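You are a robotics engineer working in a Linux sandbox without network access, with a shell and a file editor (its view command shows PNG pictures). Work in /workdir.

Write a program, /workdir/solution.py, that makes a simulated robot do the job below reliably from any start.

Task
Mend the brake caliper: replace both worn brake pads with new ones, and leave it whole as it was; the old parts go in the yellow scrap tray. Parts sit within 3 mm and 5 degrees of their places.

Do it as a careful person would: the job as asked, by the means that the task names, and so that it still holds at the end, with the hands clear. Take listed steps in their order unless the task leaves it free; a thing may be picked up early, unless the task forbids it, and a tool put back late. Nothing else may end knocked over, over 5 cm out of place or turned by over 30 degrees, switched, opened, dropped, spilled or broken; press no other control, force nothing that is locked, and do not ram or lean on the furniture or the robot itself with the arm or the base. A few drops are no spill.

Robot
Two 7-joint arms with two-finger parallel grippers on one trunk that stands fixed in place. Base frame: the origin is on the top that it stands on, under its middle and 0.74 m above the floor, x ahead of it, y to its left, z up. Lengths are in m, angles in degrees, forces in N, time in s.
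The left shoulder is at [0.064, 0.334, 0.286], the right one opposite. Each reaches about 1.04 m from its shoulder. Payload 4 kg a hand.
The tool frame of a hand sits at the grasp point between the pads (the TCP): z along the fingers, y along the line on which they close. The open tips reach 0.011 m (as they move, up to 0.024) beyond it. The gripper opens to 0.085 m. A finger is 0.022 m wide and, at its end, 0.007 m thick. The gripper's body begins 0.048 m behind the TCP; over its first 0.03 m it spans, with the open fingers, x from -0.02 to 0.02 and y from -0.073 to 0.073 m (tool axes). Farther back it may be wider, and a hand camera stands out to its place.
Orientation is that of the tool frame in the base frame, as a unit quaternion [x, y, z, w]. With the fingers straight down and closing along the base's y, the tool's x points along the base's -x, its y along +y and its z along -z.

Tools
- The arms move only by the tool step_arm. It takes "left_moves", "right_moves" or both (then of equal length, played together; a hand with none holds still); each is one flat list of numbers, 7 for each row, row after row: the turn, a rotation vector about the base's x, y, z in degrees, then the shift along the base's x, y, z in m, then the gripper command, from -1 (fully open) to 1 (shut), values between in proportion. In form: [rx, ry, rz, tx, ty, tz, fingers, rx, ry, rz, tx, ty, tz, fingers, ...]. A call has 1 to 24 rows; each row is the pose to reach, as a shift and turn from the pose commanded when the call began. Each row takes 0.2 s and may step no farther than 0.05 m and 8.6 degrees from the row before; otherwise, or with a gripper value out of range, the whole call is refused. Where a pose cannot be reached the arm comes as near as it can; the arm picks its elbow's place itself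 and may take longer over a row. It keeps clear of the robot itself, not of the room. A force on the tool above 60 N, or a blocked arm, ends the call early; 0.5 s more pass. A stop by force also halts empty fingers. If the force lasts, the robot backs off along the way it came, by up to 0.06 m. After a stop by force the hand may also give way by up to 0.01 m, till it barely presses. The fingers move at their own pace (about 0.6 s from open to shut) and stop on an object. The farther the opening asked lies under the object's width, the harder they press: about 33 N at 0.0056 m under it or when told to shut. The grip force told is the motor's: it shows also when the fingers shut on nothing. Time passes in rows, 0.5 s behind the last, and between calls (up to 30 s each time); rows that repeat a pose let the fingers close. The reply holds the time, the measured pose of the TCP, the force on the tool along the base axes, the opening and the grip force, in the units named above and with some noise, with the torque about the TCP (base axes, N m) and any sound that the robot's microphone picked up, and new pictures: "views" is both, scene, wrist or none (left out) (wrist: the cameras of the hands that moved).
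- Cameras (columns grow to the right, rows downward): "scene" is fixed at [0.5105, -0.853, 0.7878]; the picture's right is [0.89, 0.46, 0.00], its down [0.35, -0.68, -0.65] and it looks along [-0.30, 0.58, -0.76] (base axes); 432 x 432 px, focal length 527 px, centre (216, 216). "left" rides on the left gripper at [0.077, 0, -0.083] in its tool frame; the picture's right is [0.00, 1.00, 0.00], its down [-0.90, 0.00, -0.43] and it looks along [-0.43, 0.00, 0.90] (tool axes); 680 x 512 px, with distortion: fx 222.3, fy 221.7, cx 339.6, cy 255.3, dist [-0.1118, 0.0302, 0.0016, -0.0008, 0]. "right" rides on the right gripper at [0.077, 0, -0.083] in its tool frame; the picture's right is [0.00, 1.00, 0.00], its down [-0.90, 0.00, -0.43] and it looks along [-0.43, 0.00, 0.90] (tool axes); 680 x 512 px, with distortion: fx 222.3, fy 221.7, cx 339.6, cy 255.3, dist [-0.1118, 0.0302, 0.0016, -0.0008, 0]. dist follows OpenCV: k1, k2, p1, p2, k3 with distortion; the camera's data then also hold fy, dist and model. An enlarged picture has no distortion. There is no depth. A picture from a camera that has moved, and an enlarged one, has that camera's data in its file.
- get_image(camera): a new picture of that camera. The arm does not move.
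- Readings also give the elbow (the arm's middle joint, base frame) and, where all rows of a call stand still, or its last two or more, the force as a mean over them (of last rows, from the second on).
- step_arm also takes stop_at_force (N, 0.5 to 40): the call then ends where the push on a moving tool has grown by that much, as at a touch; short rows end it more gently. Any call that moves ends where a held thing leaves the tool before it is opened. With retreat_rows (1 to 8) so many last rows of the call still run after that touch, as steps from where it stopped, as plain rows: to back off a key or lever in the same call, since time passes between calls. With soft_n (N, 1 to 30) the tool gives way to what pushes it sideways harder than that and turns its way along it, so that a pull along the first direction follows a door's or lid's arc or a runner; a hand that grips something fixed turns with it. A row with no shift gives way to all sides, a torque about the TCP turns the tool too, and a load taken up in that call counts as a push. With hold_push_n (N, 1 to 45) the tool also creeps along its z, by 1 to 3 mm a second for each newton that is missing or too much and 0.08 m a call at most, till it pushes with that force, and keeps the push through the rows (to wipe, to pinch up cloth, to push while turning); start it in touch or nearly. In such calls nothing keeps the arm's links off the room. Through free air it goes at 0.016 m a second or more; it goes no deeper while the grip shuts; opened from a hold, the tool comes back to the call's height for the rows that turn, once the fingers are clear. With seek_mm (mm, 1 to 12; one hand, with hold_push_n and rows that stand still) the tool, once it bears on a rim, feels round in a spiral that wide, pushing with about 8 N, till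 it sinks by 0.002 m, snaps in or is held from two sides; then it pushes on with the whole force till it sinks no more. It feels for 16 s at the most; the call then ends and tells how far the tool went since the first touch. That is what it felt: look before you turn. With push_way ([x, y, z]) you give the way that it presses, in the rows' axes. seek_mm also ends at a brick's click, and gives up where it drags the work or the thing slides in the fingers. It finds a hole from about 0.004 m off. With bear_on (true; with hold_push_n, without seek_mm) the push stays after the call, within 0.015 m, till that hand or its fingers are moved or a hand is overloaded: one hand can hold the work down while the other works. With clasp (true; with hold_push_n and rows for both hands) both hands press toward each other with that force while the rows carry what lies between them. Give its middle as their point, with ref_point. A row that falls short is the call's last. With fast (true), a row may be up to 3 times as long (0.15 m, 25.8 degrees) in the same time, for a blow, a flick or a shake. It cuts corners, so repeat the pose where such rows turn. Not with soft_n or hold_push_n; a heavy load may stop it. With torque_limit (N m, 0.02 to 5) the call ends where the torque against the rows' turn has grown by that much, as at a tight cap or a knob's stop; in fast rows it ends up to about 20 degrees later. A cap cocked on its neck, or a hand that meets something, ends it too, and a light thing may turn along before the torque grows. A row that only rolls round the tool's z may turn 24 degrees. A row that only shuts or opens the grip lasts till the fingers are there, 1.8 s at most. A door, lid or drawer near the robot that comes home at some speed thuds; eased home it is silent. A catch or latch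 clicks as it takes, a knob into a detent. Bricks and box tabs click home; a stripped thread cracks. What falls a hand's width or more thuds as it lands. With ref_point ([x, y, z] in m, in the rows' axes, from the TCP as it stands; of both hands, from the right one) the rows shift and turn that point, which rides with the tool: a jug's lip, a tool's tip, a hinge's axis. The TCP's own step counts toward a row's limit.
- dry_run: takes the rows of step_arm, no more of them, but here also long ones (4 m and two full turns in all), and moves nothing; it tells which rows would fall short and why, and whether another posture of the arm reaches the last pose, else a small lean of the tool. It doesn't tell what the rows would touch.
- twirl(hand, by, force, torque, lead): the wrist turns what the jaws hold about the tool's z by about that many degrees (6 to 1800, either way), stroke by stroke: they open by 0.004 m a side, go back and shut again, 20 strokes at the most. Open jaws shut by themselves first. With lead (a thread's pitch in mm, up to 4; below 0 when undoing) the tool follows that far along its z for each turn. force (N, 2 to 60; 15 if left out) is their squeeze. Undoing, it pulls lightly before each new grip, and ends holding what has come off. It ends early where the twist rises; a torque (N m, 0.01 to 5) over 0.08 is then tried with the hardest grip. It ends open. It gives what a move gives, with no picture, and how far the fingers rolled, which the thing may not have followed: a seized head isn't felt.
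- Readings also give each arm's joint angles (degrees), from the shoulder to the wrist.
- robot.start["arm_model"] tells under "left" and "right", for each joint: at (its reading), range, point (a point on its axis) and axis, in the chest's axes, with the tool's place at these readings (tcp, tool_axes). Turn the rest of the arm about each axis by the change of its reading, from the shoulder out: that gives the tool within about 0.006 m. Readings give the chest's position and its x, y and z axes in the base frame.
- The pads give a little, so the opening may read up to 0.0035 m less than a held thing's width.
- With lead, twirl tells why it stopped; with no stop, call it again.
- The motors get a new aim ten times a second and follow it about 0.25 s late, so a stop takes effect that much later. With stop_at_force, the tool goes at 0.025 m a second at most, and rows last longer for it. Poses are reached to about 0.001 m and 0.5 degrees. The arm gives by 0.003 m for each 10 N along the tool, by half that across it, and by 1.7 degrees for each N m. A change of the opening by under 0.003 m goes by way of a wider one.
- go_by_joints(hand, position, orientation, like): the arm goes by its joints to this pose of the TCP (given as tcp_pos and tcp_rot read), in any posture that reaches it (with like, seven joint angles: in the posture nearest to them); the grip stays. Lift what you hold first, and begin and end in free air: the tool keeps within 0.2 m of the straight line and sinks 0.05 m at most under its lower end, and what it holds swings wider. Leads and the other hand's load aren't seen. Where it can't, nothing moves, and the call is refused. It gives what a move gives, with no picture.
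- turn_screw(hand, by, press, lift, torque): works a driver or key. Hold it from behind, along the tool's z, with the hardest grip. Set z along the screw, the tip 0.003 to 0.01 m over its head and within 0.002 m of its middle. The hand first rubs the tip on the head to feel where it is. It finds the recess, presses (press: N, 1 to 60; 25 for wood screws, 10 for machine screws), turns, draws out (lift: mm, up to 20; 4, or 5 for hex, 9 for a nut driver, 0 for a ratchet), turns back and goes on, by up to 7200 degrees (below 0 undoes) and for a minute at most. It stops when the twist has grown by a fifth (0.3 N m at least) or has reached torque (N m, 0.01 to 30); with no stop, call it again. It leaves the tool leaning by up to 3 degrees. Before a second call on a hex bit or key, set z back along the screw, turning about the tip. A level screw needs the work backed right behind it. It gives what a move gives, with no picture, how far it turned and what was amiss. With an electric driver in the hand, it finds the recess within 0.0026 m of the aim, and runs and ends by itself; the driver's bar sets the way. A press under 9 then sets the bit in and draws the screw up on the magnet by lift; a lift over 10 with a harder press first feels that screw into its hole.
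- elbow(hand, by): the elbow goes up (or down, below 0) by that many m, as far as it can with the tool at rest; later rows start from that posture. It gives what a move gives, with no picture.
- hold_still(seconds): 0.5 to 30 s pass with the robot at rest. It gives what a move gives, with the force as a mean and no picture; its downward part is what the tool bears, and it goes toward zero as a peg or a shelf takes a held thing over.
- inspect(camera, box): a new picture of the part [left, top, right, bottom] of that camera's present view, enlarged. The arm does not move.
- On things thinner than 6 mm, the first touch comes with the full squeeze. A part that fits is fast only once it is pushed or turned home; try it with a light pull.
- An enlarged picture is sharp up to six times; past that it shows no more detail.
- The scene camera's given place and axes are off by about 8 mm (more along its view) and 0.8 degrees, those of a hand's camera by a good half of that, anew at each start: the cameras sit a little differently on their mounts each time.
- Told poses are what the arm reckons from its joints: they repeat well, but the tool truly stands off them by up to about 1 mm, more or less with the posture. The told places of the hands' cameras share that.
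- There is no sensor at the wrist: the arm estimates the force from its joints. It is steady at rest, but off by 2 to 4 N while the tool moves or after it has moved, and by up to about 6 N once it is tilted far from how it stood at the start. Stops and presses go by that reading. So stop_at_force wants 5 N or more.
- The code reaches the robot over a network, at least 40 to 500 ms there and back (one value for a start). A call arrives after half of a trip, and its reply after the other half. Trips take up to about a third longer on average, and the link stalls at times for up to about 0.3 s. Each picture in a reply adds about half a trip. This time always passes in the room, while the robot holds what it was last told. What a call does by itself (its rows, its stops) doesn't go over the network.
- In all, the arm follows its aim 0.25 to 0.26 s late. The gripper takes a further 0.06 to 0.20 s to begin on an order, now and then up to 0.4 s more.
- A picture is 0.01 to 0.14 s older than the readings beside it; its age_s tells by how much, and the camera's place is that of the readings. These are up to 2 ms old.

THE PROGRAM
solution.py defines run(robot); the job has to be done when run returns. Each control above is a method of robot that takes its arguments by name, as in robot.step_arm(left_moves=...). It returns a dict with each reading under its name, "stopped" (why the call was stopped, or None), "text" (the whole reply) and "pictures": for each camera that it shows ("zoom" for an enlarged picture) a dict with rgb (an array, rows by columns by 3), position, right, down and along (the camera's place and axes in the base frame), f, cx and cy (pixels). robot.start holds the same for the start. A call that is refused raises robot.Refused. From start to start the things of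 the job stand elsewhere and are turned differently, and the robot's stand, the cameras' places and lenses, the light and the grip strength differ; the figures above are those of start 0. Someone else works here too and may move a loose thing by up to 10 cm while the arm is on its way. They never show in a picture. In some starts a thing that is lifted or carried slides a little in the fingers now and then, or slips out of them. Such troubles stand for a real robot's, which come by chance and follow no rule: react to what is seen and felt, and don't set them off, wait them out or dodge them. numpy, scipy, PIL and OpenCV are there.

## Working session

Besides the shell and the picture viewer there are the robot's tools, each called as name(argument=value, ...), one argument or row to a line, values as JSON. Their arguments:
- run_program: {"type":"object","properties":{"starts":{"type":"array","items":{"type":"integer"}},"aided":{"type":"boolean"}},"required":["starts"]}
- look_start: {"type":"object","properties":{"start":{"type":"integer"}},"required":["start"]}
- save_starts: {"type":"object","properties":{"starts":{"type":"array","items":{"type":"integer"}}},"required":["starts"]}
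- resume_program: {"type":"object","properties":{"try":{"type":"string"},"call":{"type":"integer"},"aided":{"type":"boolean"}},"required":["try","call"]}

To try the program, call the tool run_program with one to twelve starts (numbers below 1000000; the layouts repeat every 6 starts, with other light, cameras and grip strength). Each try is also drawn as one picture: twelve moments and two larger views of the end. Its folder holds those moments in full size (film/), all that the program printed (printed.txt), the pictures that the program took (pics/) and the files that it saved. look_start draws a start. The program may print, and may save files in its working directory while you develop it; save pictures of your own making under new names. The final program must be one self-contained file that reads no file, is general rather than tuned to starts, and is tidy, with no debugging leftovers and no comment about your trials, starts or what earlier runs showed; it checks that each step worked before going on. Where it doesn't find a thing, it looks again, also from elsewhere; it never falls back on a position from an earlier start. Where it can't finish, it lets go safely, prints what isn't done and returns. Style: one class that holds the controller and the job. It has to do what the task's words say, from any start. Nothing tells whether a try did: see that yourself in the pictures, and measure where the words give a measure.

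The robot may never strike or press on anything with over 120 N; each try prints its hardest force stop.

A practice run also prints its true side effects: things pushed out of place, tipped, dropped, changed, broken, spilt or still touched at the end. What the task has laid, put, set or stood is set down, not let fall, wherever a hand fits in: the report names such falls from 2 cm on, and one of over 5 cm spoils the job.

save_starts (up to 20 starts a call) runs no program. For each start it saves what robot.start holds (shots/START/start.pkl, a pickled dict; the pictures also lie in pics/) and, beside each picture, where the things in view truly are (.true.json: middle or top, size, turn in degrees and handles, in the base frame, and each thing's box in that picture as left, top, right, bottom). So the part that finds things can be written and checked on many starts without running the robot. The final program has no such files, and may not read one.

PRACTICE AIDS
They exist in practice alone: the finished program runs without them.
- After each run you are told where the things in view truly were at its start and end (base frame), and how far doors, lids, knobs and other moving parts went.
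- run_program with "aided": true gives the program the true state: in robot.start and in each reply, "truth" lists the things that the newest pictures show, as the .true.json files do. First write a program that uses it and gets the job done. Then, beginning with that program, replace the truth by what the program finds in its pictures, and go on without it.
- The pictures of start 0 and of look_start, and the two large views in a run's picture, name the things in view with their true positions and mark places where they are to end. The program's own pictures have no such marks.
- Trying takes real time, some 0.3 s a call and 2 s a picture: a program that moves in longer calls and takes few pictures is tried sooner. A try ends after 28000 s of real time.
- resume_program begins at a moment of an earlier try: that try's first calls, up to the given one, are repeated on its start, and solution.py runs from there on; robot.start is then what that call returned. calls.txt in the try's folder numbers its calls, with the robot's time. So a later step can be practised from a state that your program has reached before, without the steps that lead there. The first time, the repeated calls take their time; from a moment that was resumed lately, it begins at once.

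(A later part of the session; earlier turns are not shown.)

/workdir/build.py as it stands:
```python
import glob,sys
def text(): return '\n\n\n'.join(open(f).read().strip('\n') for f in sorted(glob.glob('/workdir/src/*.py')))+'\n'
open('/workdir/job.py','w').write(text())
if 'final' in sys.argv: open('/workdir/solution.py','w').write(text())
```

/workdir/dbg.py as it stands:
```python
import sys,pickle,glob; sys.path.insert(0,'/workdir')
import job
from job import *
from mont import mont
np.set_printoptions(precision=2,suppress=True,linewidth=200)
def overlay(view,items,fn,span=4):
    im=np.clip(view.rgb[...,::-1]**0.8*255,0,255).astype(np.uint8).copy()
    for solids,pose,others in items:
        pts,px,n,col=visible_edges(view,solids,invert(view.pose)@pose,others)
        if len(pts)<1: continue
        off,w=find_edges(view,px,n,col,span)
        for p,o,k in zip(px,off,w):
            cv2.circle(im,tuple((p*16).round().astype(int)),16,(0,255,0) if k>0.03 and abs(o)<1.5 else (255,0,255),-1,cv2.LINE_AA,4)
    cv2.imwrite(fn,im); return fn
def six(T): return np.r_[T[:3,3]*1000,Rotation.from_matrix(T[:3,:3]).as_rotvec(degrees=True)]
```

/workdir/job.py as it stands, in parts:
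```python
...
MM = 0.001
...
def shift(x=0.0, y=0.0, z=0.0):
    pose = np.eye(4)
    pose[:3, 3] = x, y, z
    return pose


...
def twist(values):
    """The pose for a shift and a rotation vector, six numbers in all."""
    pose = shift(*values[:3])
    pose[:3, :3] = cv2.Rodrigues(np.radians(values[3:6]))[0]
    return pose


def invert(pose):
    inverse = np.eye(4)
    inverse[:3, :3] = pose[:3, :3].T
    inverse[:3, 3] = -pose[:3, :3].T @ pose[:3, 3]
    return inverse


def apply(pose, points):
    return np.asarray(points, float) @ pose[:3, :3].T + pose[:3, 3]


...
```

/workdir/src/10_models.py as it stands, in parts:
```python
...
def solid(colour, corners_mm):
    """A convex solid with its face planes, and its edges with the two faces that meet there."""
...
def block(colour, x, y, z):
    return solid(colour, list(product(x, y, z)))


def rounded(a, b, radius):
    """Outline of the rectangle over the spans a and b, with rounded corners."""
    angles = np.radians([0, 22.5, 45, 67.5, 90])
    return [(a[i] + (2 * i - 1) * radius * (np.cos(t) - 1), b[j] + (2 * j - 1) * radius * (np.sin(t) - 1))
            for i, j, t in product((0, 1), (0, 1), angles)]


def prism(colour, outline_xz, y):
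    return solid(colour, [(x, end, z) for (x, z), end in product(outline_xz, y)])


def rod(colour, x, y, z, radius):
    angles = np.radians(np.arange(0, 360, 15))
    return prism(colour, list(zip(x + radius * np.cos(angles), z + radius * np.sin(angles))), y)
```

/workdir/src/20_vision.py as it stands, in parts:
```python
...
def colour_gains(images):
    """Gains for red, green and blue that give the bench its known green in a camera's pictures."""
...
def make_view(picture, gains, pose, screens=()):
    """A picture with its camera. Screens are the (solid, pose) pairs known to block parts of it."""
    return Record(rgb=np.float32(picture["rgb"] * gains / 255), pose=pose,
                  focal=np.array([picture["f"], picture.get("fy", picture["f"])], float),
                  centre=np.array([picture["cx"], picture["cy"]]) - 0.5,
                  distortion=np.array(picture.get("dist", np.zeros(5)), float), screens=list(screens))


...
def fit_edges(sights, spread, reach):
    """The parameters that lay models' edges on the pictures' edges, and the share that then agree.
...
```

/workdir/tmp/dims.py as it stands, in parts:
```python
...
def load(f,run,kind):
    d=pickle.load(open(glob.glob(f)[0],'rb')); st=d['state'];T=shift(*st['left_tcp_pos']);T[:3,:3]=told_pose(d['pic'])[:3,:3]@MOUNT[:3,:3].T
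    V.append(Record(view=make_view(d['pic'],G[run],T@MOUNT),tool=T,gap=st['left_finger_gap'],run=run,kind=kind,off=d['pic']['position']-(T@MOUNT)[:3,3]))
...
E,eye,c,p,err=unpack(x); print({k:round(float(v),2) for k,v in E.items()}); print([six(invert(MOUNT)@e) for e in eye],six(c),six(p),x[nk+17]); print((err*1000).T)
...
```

```bash
cd /workdir
cat >> src/10_models.py <<'EOF'


def caliper_model():
    """Origin on the bench, x along the slot, pin heads toward -y. Colourless parts only hide others."""
    side = rounded((-48.5, 48.5), (56, 106), 10)
    parts = [block("blue", (-80, 80), (-60, 60), (0, 12.5)),
             prism("red", side, (-30, -12.1)), prism("red", side, (12.1, 30)),
             rod(None, 0, (-39, 39), 72, 21), block(None, (-49, 49), (-35, 35), (50, 78)),
             block(None, (-45, 45), (-14, 20), (12, 50)),
             block(None, (-66, -48), (2, 24), (78, 98)), block(None, (48, 67), (10, 23), (84, 100))]
    for s in (1, -1):
        end = [(x, z) for x, z in side if x * s > 0] + [(33.1 * s, 56), (33.1 * s, 106)]
        parts += [prism("red", end, (-12.1, 12.1)),
                  block("red", (33.3 * s, 36.1 * s), (-14.2, 14.2), (106, 111.8)),
                  block("grey", (30.1 * s, 33.1 * s), (-6.5, 6.5), (103, 104.1))]
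    return parts


def pad_model(colour, lining):
    """Origin under the middle of the backing plate, tab up, lining toward -y."""
    return [block(colour, (-32.5, 32.5), (-2, 2), (0, 45.3)), block(colour, (-10.9, 10.9), (-2, 2), (45.3, 59.9)),
            block("dark", (-28.1, 28.1), (-2 - lining, -2), (2, 30.6))]


def cover_model():
    """Origin in the middle of its open underside."""
    levels = [(0, 0), (18, 0), (19.4, 0.6), (20, 2)]
    return [solid("dark", [(x, y, z) for z, inset in levels
                           for x, y in rounded((inset - 39.5, 39.5 - inset), (inset - 18, 18 - inset), 2.2 - inset)])]


def walls(colour, outer, inner, z, y=0.0):
    """Four walls round a rectangle, given by half sizes, with its middle at y."""
    return [wall for s in (1, -1) for wall in (
        block(colour, (-outer[0], outer[0]), (y + s * inner[1], y + s * outer[1]), z),
        block(colour, (s * inner[0], s * outer[0]), (y - inner[1], y + inner[1]), z))]


def finger_reach(gap):
    """How far the fingertips stand beyond the TCP at an opening; the linkage swings them outward."""
    return np.sqrt(0.0575 ** 2 - (gap / 2 - 0.0057) ** 2) - 0.033


def finger_model(gap):
    """Both fingers as they look, in the tool frame."""
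    half, tip = gap / 2 / MM, finger_reach(gap) / MM - 1
    face = [(x, z) for x, z in rounded((-10.95, 10.95), (tip - 37.4, tip), 4.7) if z > tip - 10]
    face += [(-10.95, tip - 37.4), (10.95, tip - 37.4)]
    linkage = [(half + 1, tip - 38), (half + 13, tip - 37), (half + 34, tip - 43), (72, -80), (7, -80)]
    parts = [block(None, (-20, 20), (-40, 40), (-80, -47))]
    for s in (1, -1):
        parts += [prism("dark", face, (s * half, s * (half + 1.6))),
                  prism("grey", face, (s * (half + 1.6), s * (half + 6.6))),
                  block(None, (-8, 8), (s * (half + 7), s * (half + 14)), (tip - 40, tip - 5.5)),
                  solid(None, [(x, s * y, z) for x in (-14, 14) for y, z in linkage])]
    return parts
EOF
python3 build.py; cat > tmp/t.py <<'EOF'
import sys,time; sys.path.insert(0,'/workdir')
from dbg import *
MOUNT=shift(.0767,0,-.0829); a=np.radians(25.5); MOUNT[:3,:3]=np.array([[0,1,0],[-np.cos(a),0,-np.sin(a)],[-np.sin(a),0,np.cos(a)]]).T
eyes=pickle.load(open('tmp/eyes.pkl','rb'))
G=[colour_gains([pickle.load(open(f'shots/{s}/start.pkl','rb'))['pictures']['left']['rgb']]) for s in(3,9)]
for run,r,ids in [(1,7,[12,15]),(1,7,[12,14]),(1,7,[12]),(1,7,[5,15]),(1,7,[6,15]),(1,7,[7,14]),(1,7,[8,14]),(1,7,[12,13,14,15]),(0,5,[1]),(0,5,[3]),(0,5,[1,4]),(0,4,[2,7]),(0,4,[2,10])]:
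    S=[];t=time.time()
    for i in ids:
        d=pickle.load(open(glob.glob(f'runs/00{r}*/d/{i:02d}*pkl')[0],'rb'))
        S.append((make_view(d['pic'],G[run],np.eye(4)),finger_model(d['state']['left_finger_gap']),lambda v:invert(MOUNT@twist(v)),()))
    v,sh=fit_edges(S,[.005]*3+[.5]*3,.008); e=MOUNT@twist(v); E=e@invert(eyes[run])
    print(ids,six(twist(v)),round(sh,2),'err at tip',(apply(E,[0,0,.02])-[0,0,.02])*1000,'at 80mm',(apply(E,[0,0,.08])-[0,0,.08])*1000,round(time.time()-t,1))
EOF
python3 tmp/t.py
```

```text
[12, 15] [-2.21  2.15  1.9   0.07  0.23 -0.18] 0.92 err at tip [ 0.02 -0.03  0.04] at 80mm [ 0.01 -0.1   0.04] 0.2
[12, 14] [-2.22  2.19  1.87  0.1   0.23 -0.18] 0.93 err at tip [ 0.05 -0.03  0.02] at 80mm [ 0.07 -0.1   0.02] 0.2
[12] [-2.11  2.1   1.93  0.04  0.19 -0.14] 0.9 err at tip [-0.   -0.01  0.04] at 80mm [-0.05 -0.1   0.04] 0.1
[5, 15] [-2.15  2.18  1.92  0.08  0.2  -0.18] 0.92 err at tip [-0.   -0.04  0.05] at 80mm [-0.01 -0.14  0.05] 0.1
[6, 15] [-2.16  2.15  1.93  0.06  0.2  -0.16] 0.97 err at tip [-0.01 -0.04  0.05] at 80mm [-0.03 -0.13  0.05] 0.1
[7, 14] [-2.22  2.23  1.85  0.11  0.23 -0.2 ] 0.94 err at tip [ 0.05 -0.02  0.01] at 80mm [ 0.09 -0.1   0.01] 0.1
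[8, 14] [-2.24  2.23  1.87  0.11  0.24 -0.21] 0.96 err at tip [ 0.04 -0.02  0.03] at 80mm [ 0.07 -0.09  0.03] 0.1
[12, 13, 14, 15] [-2.26  2.28  1.77  0.16  0.25 -0.18] 0.93 err at tip [ 0.12 -0.03 -0.03] at 80mm [ 0.2  -0.09 -0.03] 0.3
[1] [ 2.51 -1.25  5.76  0.05 -0.02 -0.29] 0.94 err at tip [-0.05 -0.04  0.08] at 80mm [ 0.08 -0.07  0.08] 0.1
[3] [ 2.53 -1.57  4.85  0.   -0.01 -0.24] 1.0 err at tip [ 0.55 -0.02 -0.67] at 80mm [ 0.62 -0.03 -0.67] 0.1
[1, 4] [ 2.59 -1.44  5.44  0.01 -0.06 -0.31] 0.96 err at tip [ 0.18 -0.04 -0.19] at 80mm [ 0.26 -0.13 -0.19] 0.1
[2, 7] [ 2.53 -1.76  5.69 -0.19 -0.02 -0.37] 0.93 err at tip [ 0.03  0.01 -0.09] at 80mm [-0.09 -0.07 -0.09] 0.2
[2, 10] [ 2.51 -1.79  5.7  -0.2  -0.02 -0.38] 0.98 err at tip [ 0.03  0.01 -0.08] at 80mm [-0.1  -0.07 -0.08] 0.2
```

```bash
cd /workdir && ls -la . src tmp runs && cat build.py && cat dbg.py && cat src/00_head.py src/10_models.py
```

```text
.:
total 88
drwxr-xr-x  9 agent agent  4096 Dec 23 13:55 .
drwxr-xr-x 22 root  root   4096 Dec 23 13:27 ..
drwxr-xr-x  2 agent agent  4096 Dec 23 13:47 __pycache__
-rw-r--r--  1 agent agent   243 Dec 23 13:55 build.py
-rw-r--r--  1 agent agent   764 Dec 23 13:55 dbg.py
-rw-r--r--  1 agent agent 18796 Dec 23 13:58 job.py
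-rw-r--r--  1 agent agent  1484 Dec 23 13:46 kin.py
-rw-r--r--  1 agent agent   864 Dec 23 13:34 mont.py
drwxr-xr-x  2 agent agent  4096 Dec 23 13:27 pics
drwxr-xr-x  9 agent agent  4096 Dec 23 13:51 runs
drwxr-xr-x 20 agent agent  4096 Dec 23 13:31 shots
-rw-r--r--  1 agent agent  2251 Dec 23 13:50 solution.py
drwxr-xr-x  2 agent agent  4096 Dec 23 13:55 src
drwxr-xr-x  3 agent agent  4096 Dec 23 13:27 start0
drwxr-xr-x  2 agent agent  4096 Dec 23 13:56 tmp
-rw-r--r--  1 agent agent  4330 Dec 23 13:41 xlib.py

runs:
total 36
drwxr-xr-x 9 agent agent 4096 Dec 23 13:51 .
drwxr-xr-x 9 agent agent 4096 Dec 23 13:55 ..
drwxr-xr-x 3 agent agent 4096 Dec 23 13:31 002_start1
drwxr-xr-x 4 agent agent 4096 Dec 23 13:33 003_start1
drwxr-xr-x 5 agent agent 4096 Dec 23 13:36 004_start3
drwxr-xr-x 5 agent agent 4096 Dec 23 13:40 005_start3
drwxr-xr-x 5 agent agent 4096 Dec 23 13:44 006_start3
drwxr-xr-x 5 agent agent 4096 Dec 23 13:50 007_start9
drwxr-xr-x 5 agent agent 4096 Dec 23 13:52 008_start7

src:
total 32
drwxr-xr-x 2 agent agent  4096 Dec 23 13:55 .
drwxr-xr-x 9 agent agent  4096 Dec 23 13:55 ..
-rw-r--r-- 1 agent agent  2664 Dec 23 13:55 00_head.py
-rw-r--r-- 1 agent agent  4410 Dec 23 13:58 10_models.py
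-rw-r--r-- 1 agent agent 11718 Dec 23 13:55 20_vision.py

tmp:
total 14952
drwxr-xr-x 2 agent agent    4096 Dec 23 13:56 .
drwxr-xr-x 9 agent agent    4096 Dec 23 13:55 ..
-rw-r--r-- 1 agent agent 2309668 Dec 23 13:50 a.png
-rw-r--r-- 1 agent agent 3574688 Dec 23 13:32 b.png
-rw-r--r-- 1 agent agent    2105 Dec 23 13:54 col.py
-rw-r--r-- 1 agent agent     964 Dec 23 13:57 dims.json
-rw-r--r-- 1 agent agent    6487 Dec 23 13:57 dims.py
-rw-r--r-- 1 agent agent     736 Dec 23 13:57 dimx.npy
-rw-r--r-- 1 agent agent     442 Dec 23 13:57 eyes.pkl
-rw-r--r-- 1 agent agent  493098 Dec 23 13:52 g0.png
-rw-r--r-- 1 agent agent  526269 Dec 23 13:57 g1.png
-rw-r--r-- 1 agent agent  514164 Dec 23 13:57 g10.png
-rw-r--r-- 1 agent agent  486232 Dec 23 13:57 g13.png
-rw-r--r-- 1 agent agent  490071 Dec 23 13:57 g16.png
-rw-r--r-- 1 agent agent  330162 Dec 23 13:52 g2.png
-rw-r--r-- 1 agent agent  329386 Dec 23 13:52 g3.png
-rw-r--r-- 1 agent agent  479075 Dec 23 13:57 g4.png
-rw-r--r-- 1 agent agent  330893 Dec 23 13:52 g5.png
-rw-r--r-- 1 agent agent  513987 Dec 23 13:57 g7.png
-rw-r--r-- 1 agent agent     939 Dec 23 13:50 grid.py
-rw-r--r-- 1 agent agent 2888579 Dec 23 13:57 m.png
-rw-r--r-- 1 agent agent  260435 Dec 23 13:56 pad.png
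-rw-r--r-- 1 agent agent     800 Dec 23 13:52 pole.py
-rw-r--r-- 1 agent agent    1633 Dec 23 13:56 rect.py
-rw-r--r-- 1 agent agent    1037 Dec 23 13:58 t.py
-rw-r--r-- 1 agent agent  266077 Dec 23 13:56 y12.png
-rw-r--r-- 1 agent agent  420279 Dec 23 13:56 y30.png
-rw-r--r-- 1 agent agent  311339 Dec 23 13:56 z106.png
-rw-r--r-- 1 agent agent  311108 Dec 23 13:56 z106b.png
-rw-r--r-- 1 agent agent  395762 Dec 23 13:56 z112.png
import glob,sys
def text(): return '\n\n\n'.join(open(f).read().strip('\n') for f in sorted(glob.glob('/workdir/src/*.py')))+'\n'
open('/workdir/job.py','w').write(text())
if 'final' in sys.argv: open('/workdir/solution.py','w').write(text())
import sys,pickle,glob; sys.path.insert(0,'/workdir')
import job
from job import *
from mont import mont
np.set_printoptions(precision=2,suppress=True,linewidth=200)
def overlay(view,items,fn,span=4):
    im=np.clip(view.rgb[...,::-1]**0.8*255,0,255).astype(np.uint8).copy()
    for solids,pose,others in items:
        pts,px,n,col=visible_edges(view,solids,invert(view.pose)@pose,others)
        if len(pts)<1: continue
        off,w=find_edges(view,px,n,col,span)
        for p,o,k in zip(px,off,w):
            cv2.circle(im,tuple((p*16).round().astype(int)),16,(0,255,0) if k>0.03 and abs(o)<1.5 else (255,0,255),-1,cv2.LINE_AA,4)
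    cv2.imwrite(fn,im); return fn
def six(T): return np.r_[T[:3,3]*1000,Rotation.from_matrix(T[:3,:3]).as_rotvec(degrees=True)]
"""Replace both brake pads of the caliper.

The cover is set aside, both pins are drawn back until they rest in the front wall alone, the worn
pads are laid in the scrap tray, the new ones are set in with their linings facing each other, and
pins and cover are pushed home. Every thing is found by fitting a solid model of it to the hand
cameras' pictures, and every move is planned against a model of the arms and the bench.

Lengths are in metres and angles in degrees unless a name or a note says otherwise. A pose is a
4 x 4 matrix in the base frame.
"""
from itertools import product
from types import SimpleNamespace as Record

import cv2
import numpy as np
from scipy import ndimage
from scipy.optimize import least_squares
from scipy.spatial import ConvexHull
from scipy.spatial.transform import Rotation

MM = 0.001
HANDS = ("left", "right")
UP = np.array([0.0, 0.0, 1.0])


# ---------------------------------------------------------------------------------------- poses

def shift(x=0.0, y=0.0, z=0.0):
    pose = np.eye(4)
    pose[:3, 3] = x, y, z
    return pose


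def turn(axis, degrees):
    i, j = {"x": (1, 2), "y": (2, 0), "z": (0, 1)}[axis]
    cos, sin = np.cos(np.radians(degrees)), np.sin(np.radians(degrees))
    pose = np.eye(4)
    pose[i, i], pose[i, j], pose[j, i], pose[j, j] = cos, -sin, sin, cos
    return pose


def twist(values):
    """The pose for a shift and a rotation vector, six numbers in all."""
    pose = shift(*values[:3])
    pose[:3, :3] = cv2.Rodrigues(np.radians(values[3:6]))[0]
    return pose


def invert(pose):
    inverse = np.eye(4)
    inverse[:3, :3] = pose[:3, :3].T
    inverse[:3, 3] = -pose[:3, :3].T @ pose[:3, 3]
    return inverse


def apply(pose, points):
    return np.asarray(points, float) @ pose[:3, :3].T + pose[:3, 3]


def difference(start, end):
    """Shift and rotation vector, both in base axes, that lead from one pose to another."""
    rotation = Rotation.from_matrix(end[:3, :3] @ start[:3, :3].T)
    return end[:3, 3] - start[:3, 3], rotation.as_rotvec(degrees=True)


def distance(start, end):
    """How far two poses are apart: a length and an angle."""
    return tuple(float(np.linalg.norm(part)) for part in difference(start, end))


def displaced(pose, offset, rotation=(0.0, 0.0, 0.0)):
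    """The pose, shifted and turned about its own origin in base axes."""
    result = twist([0, 0, 0, *rotation]) @ pose
    result[:3, 3] = pose[:3, 3] + offset
    return result


def raised(pose, height):
    return shift(z=height) @ pose


def between(start, end, share):
    offset, rotation = difference(start, end)
    return displaced(start, share * offset, share * rotation)
# --------------------------------------------------------------------------------- solid models

def solid(colour, corners_mm):
    """A convex solid with its face planes, and its edges with the two faces that meet there."""
    corners = np.array(corners_mm, float) * MM
    hull = ConvexHull(corners)
    normals = hull.equations[:, :3]
    edges, faces = [], []
    for face, k in product(range(len(normals)), range(3)):
        other = hull.neighbors[face, k]
        if other > face and normals[face] @ normals[other] < 0.9999:
            edges.append(corners[np.delete(hull.simplices[face], k)])
            faces.append(normals[[face, other]])
    return Record(colour=colour, corners=corners, edges=np.array(edges), faces=np.array(faces),
                  planes=np.unique(hull.equations.round(7), axis=0))


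def block(colour, x, y, z):
    return solid(colour, list(product(x, y, z)))


def rounded(a, b, radius):
    """Outline of the rectangle over the spans a and b, with rounded corners."""
    angles = np.radians([0, 22.5, 45, 67.5, 90])
    return [(a[i] + (2 * i - 1) * radius * (np.cos(t) - 1), b[j] + (2 * j - 1) * radius * (np.sin(t) - 1))
            for i, j, t in product((0, 1), (0, 1), angles)]


def prism(colour, outline_xz, y):
    return solid(colour, [(x, end, z) for (x, z), end in product(outline_xz, y)])


def rod(colour, x, y, z, radius):
    angles = np.radians(np.arange(0, 360, 15))
    return prism(colour, list(zip(x + radius * np.cos(angles), z + radius * np.sin(angles))), y)


def caliper_model():
    """Origin on the bench, x along the slot, pin heads toward -y. Colourless parts only hide others."""
    side = rounded((-48.5, 48.5), (56, 106), 10)
    parts = [block("blue", (-80, 80), (-60, 60), (0, 12.5)),
             prism("red", side, (-30, -12.1)), prism("red", side, (12.1, 30)),
             rod(None, 0, (-39, 39), 72, 21), block(None, (-49, 49), (-35, 35), (50, 78)),
             block(None, (-45, 45), (-14, 20), (12, 50)),
             block(None, (-66, -48), (2, 24), (78, 98)), block(None, (48, 67), (10, 23), (84, 100))]
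    for s in (1, -1):
        end = [(x, z) for x, z in side if x * s > 0] + [(33.1 * s, 56), (33.1 * s, 106)]
        parts += [prism("red", end, (-12.1, 12.1)),
                  block("red", (33.3 * s, 36.1 * s), (-14.2, 14.2), (106, 111.8)),
                  block("grey", (30.1 * s, 33.1 * s), (-6.5, 6.5), (103, 104.1))]
    return parts


def pad_model(colour, lining):
    """Origin under the middle of the backing plate, tab up, lining toward -y."""
    return [block(colour, (-32.5, 32.5), (-2, 2), (0, 45.3)), block(colour, (-10.9, 10.9), (-2, 2), (45.3, 59.9)),
            block("dark", (-28.1, 28.1), (-2 - lining, -2), (2, 30.6))]


def cover_model():
    """Origin in the middle of its open underside."""
    levels = [(0, 0), (18, 0), (19.4, 0.6), (20, 2)]
    return [solid("dark", [(x, y, z) for z, inset in levels
                           for x, y in rounded((inset - 39.5, 39.5 - inset), (inset - 18, 18 - inset), 2.2 - inset)])]


def walls(colour, outer, inner, z, y=0.0):
    """Four walls round a rectangle, given by half sizes, with its middle at y."""
    return [wall for s in (1, -1) for wall in (
        block(colour, (-outer[0], outer[0]), (y + s * inner[1], y + s * outer[1]), z),
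        block(colour, (s * inner[0], s * outer[0]), (y - inner[1], y + inner[1]), z))]


def finger_reach(gap):
    """How far the fingertips stand beyond the TCP at an opening; the linkage swings them outward."""
    return np.sqrt(0.0575 ** 2 - (gap / 2 - 0.0057) ** 2) - 0.033


def finger_model(gap):
    """Both fingers as they look, in the tool frame."""
    half, tip = gap / 2 / MM, finger_reach(gap) / MM - 1
    face = [(x, z) for x, z in rounded((-10.95, 10.95), (tip - 37.4, tip), 4.7) if z > tip - 10]
    face += [(-10.95, tip - 37.4), (10.95, tip - 37.4)]
    linkage = [(half + 1, tip - 38), (half + 13, tip - 37), (half + 34, tip - 43), (72, -80), (7, -80)]
    parts = [block(None, (-20, 20), (-40, 40), (-80, -47))]
    for s in (1, -1):
        parts += [prism("dark", face, (s * half, s * (half + 1.6))),
                  prism("grey", face, (s * (half + 1.6), s * (half + 6.6))),
                  block(None, (-8, 8), (s * (half + 7), s * (half + 14)), (tip - 40, tip - 5.5)),
                  solid(None, [(x, s * y, z) for x in (-14, 14) for y, z in linkage])]
    return parts
```

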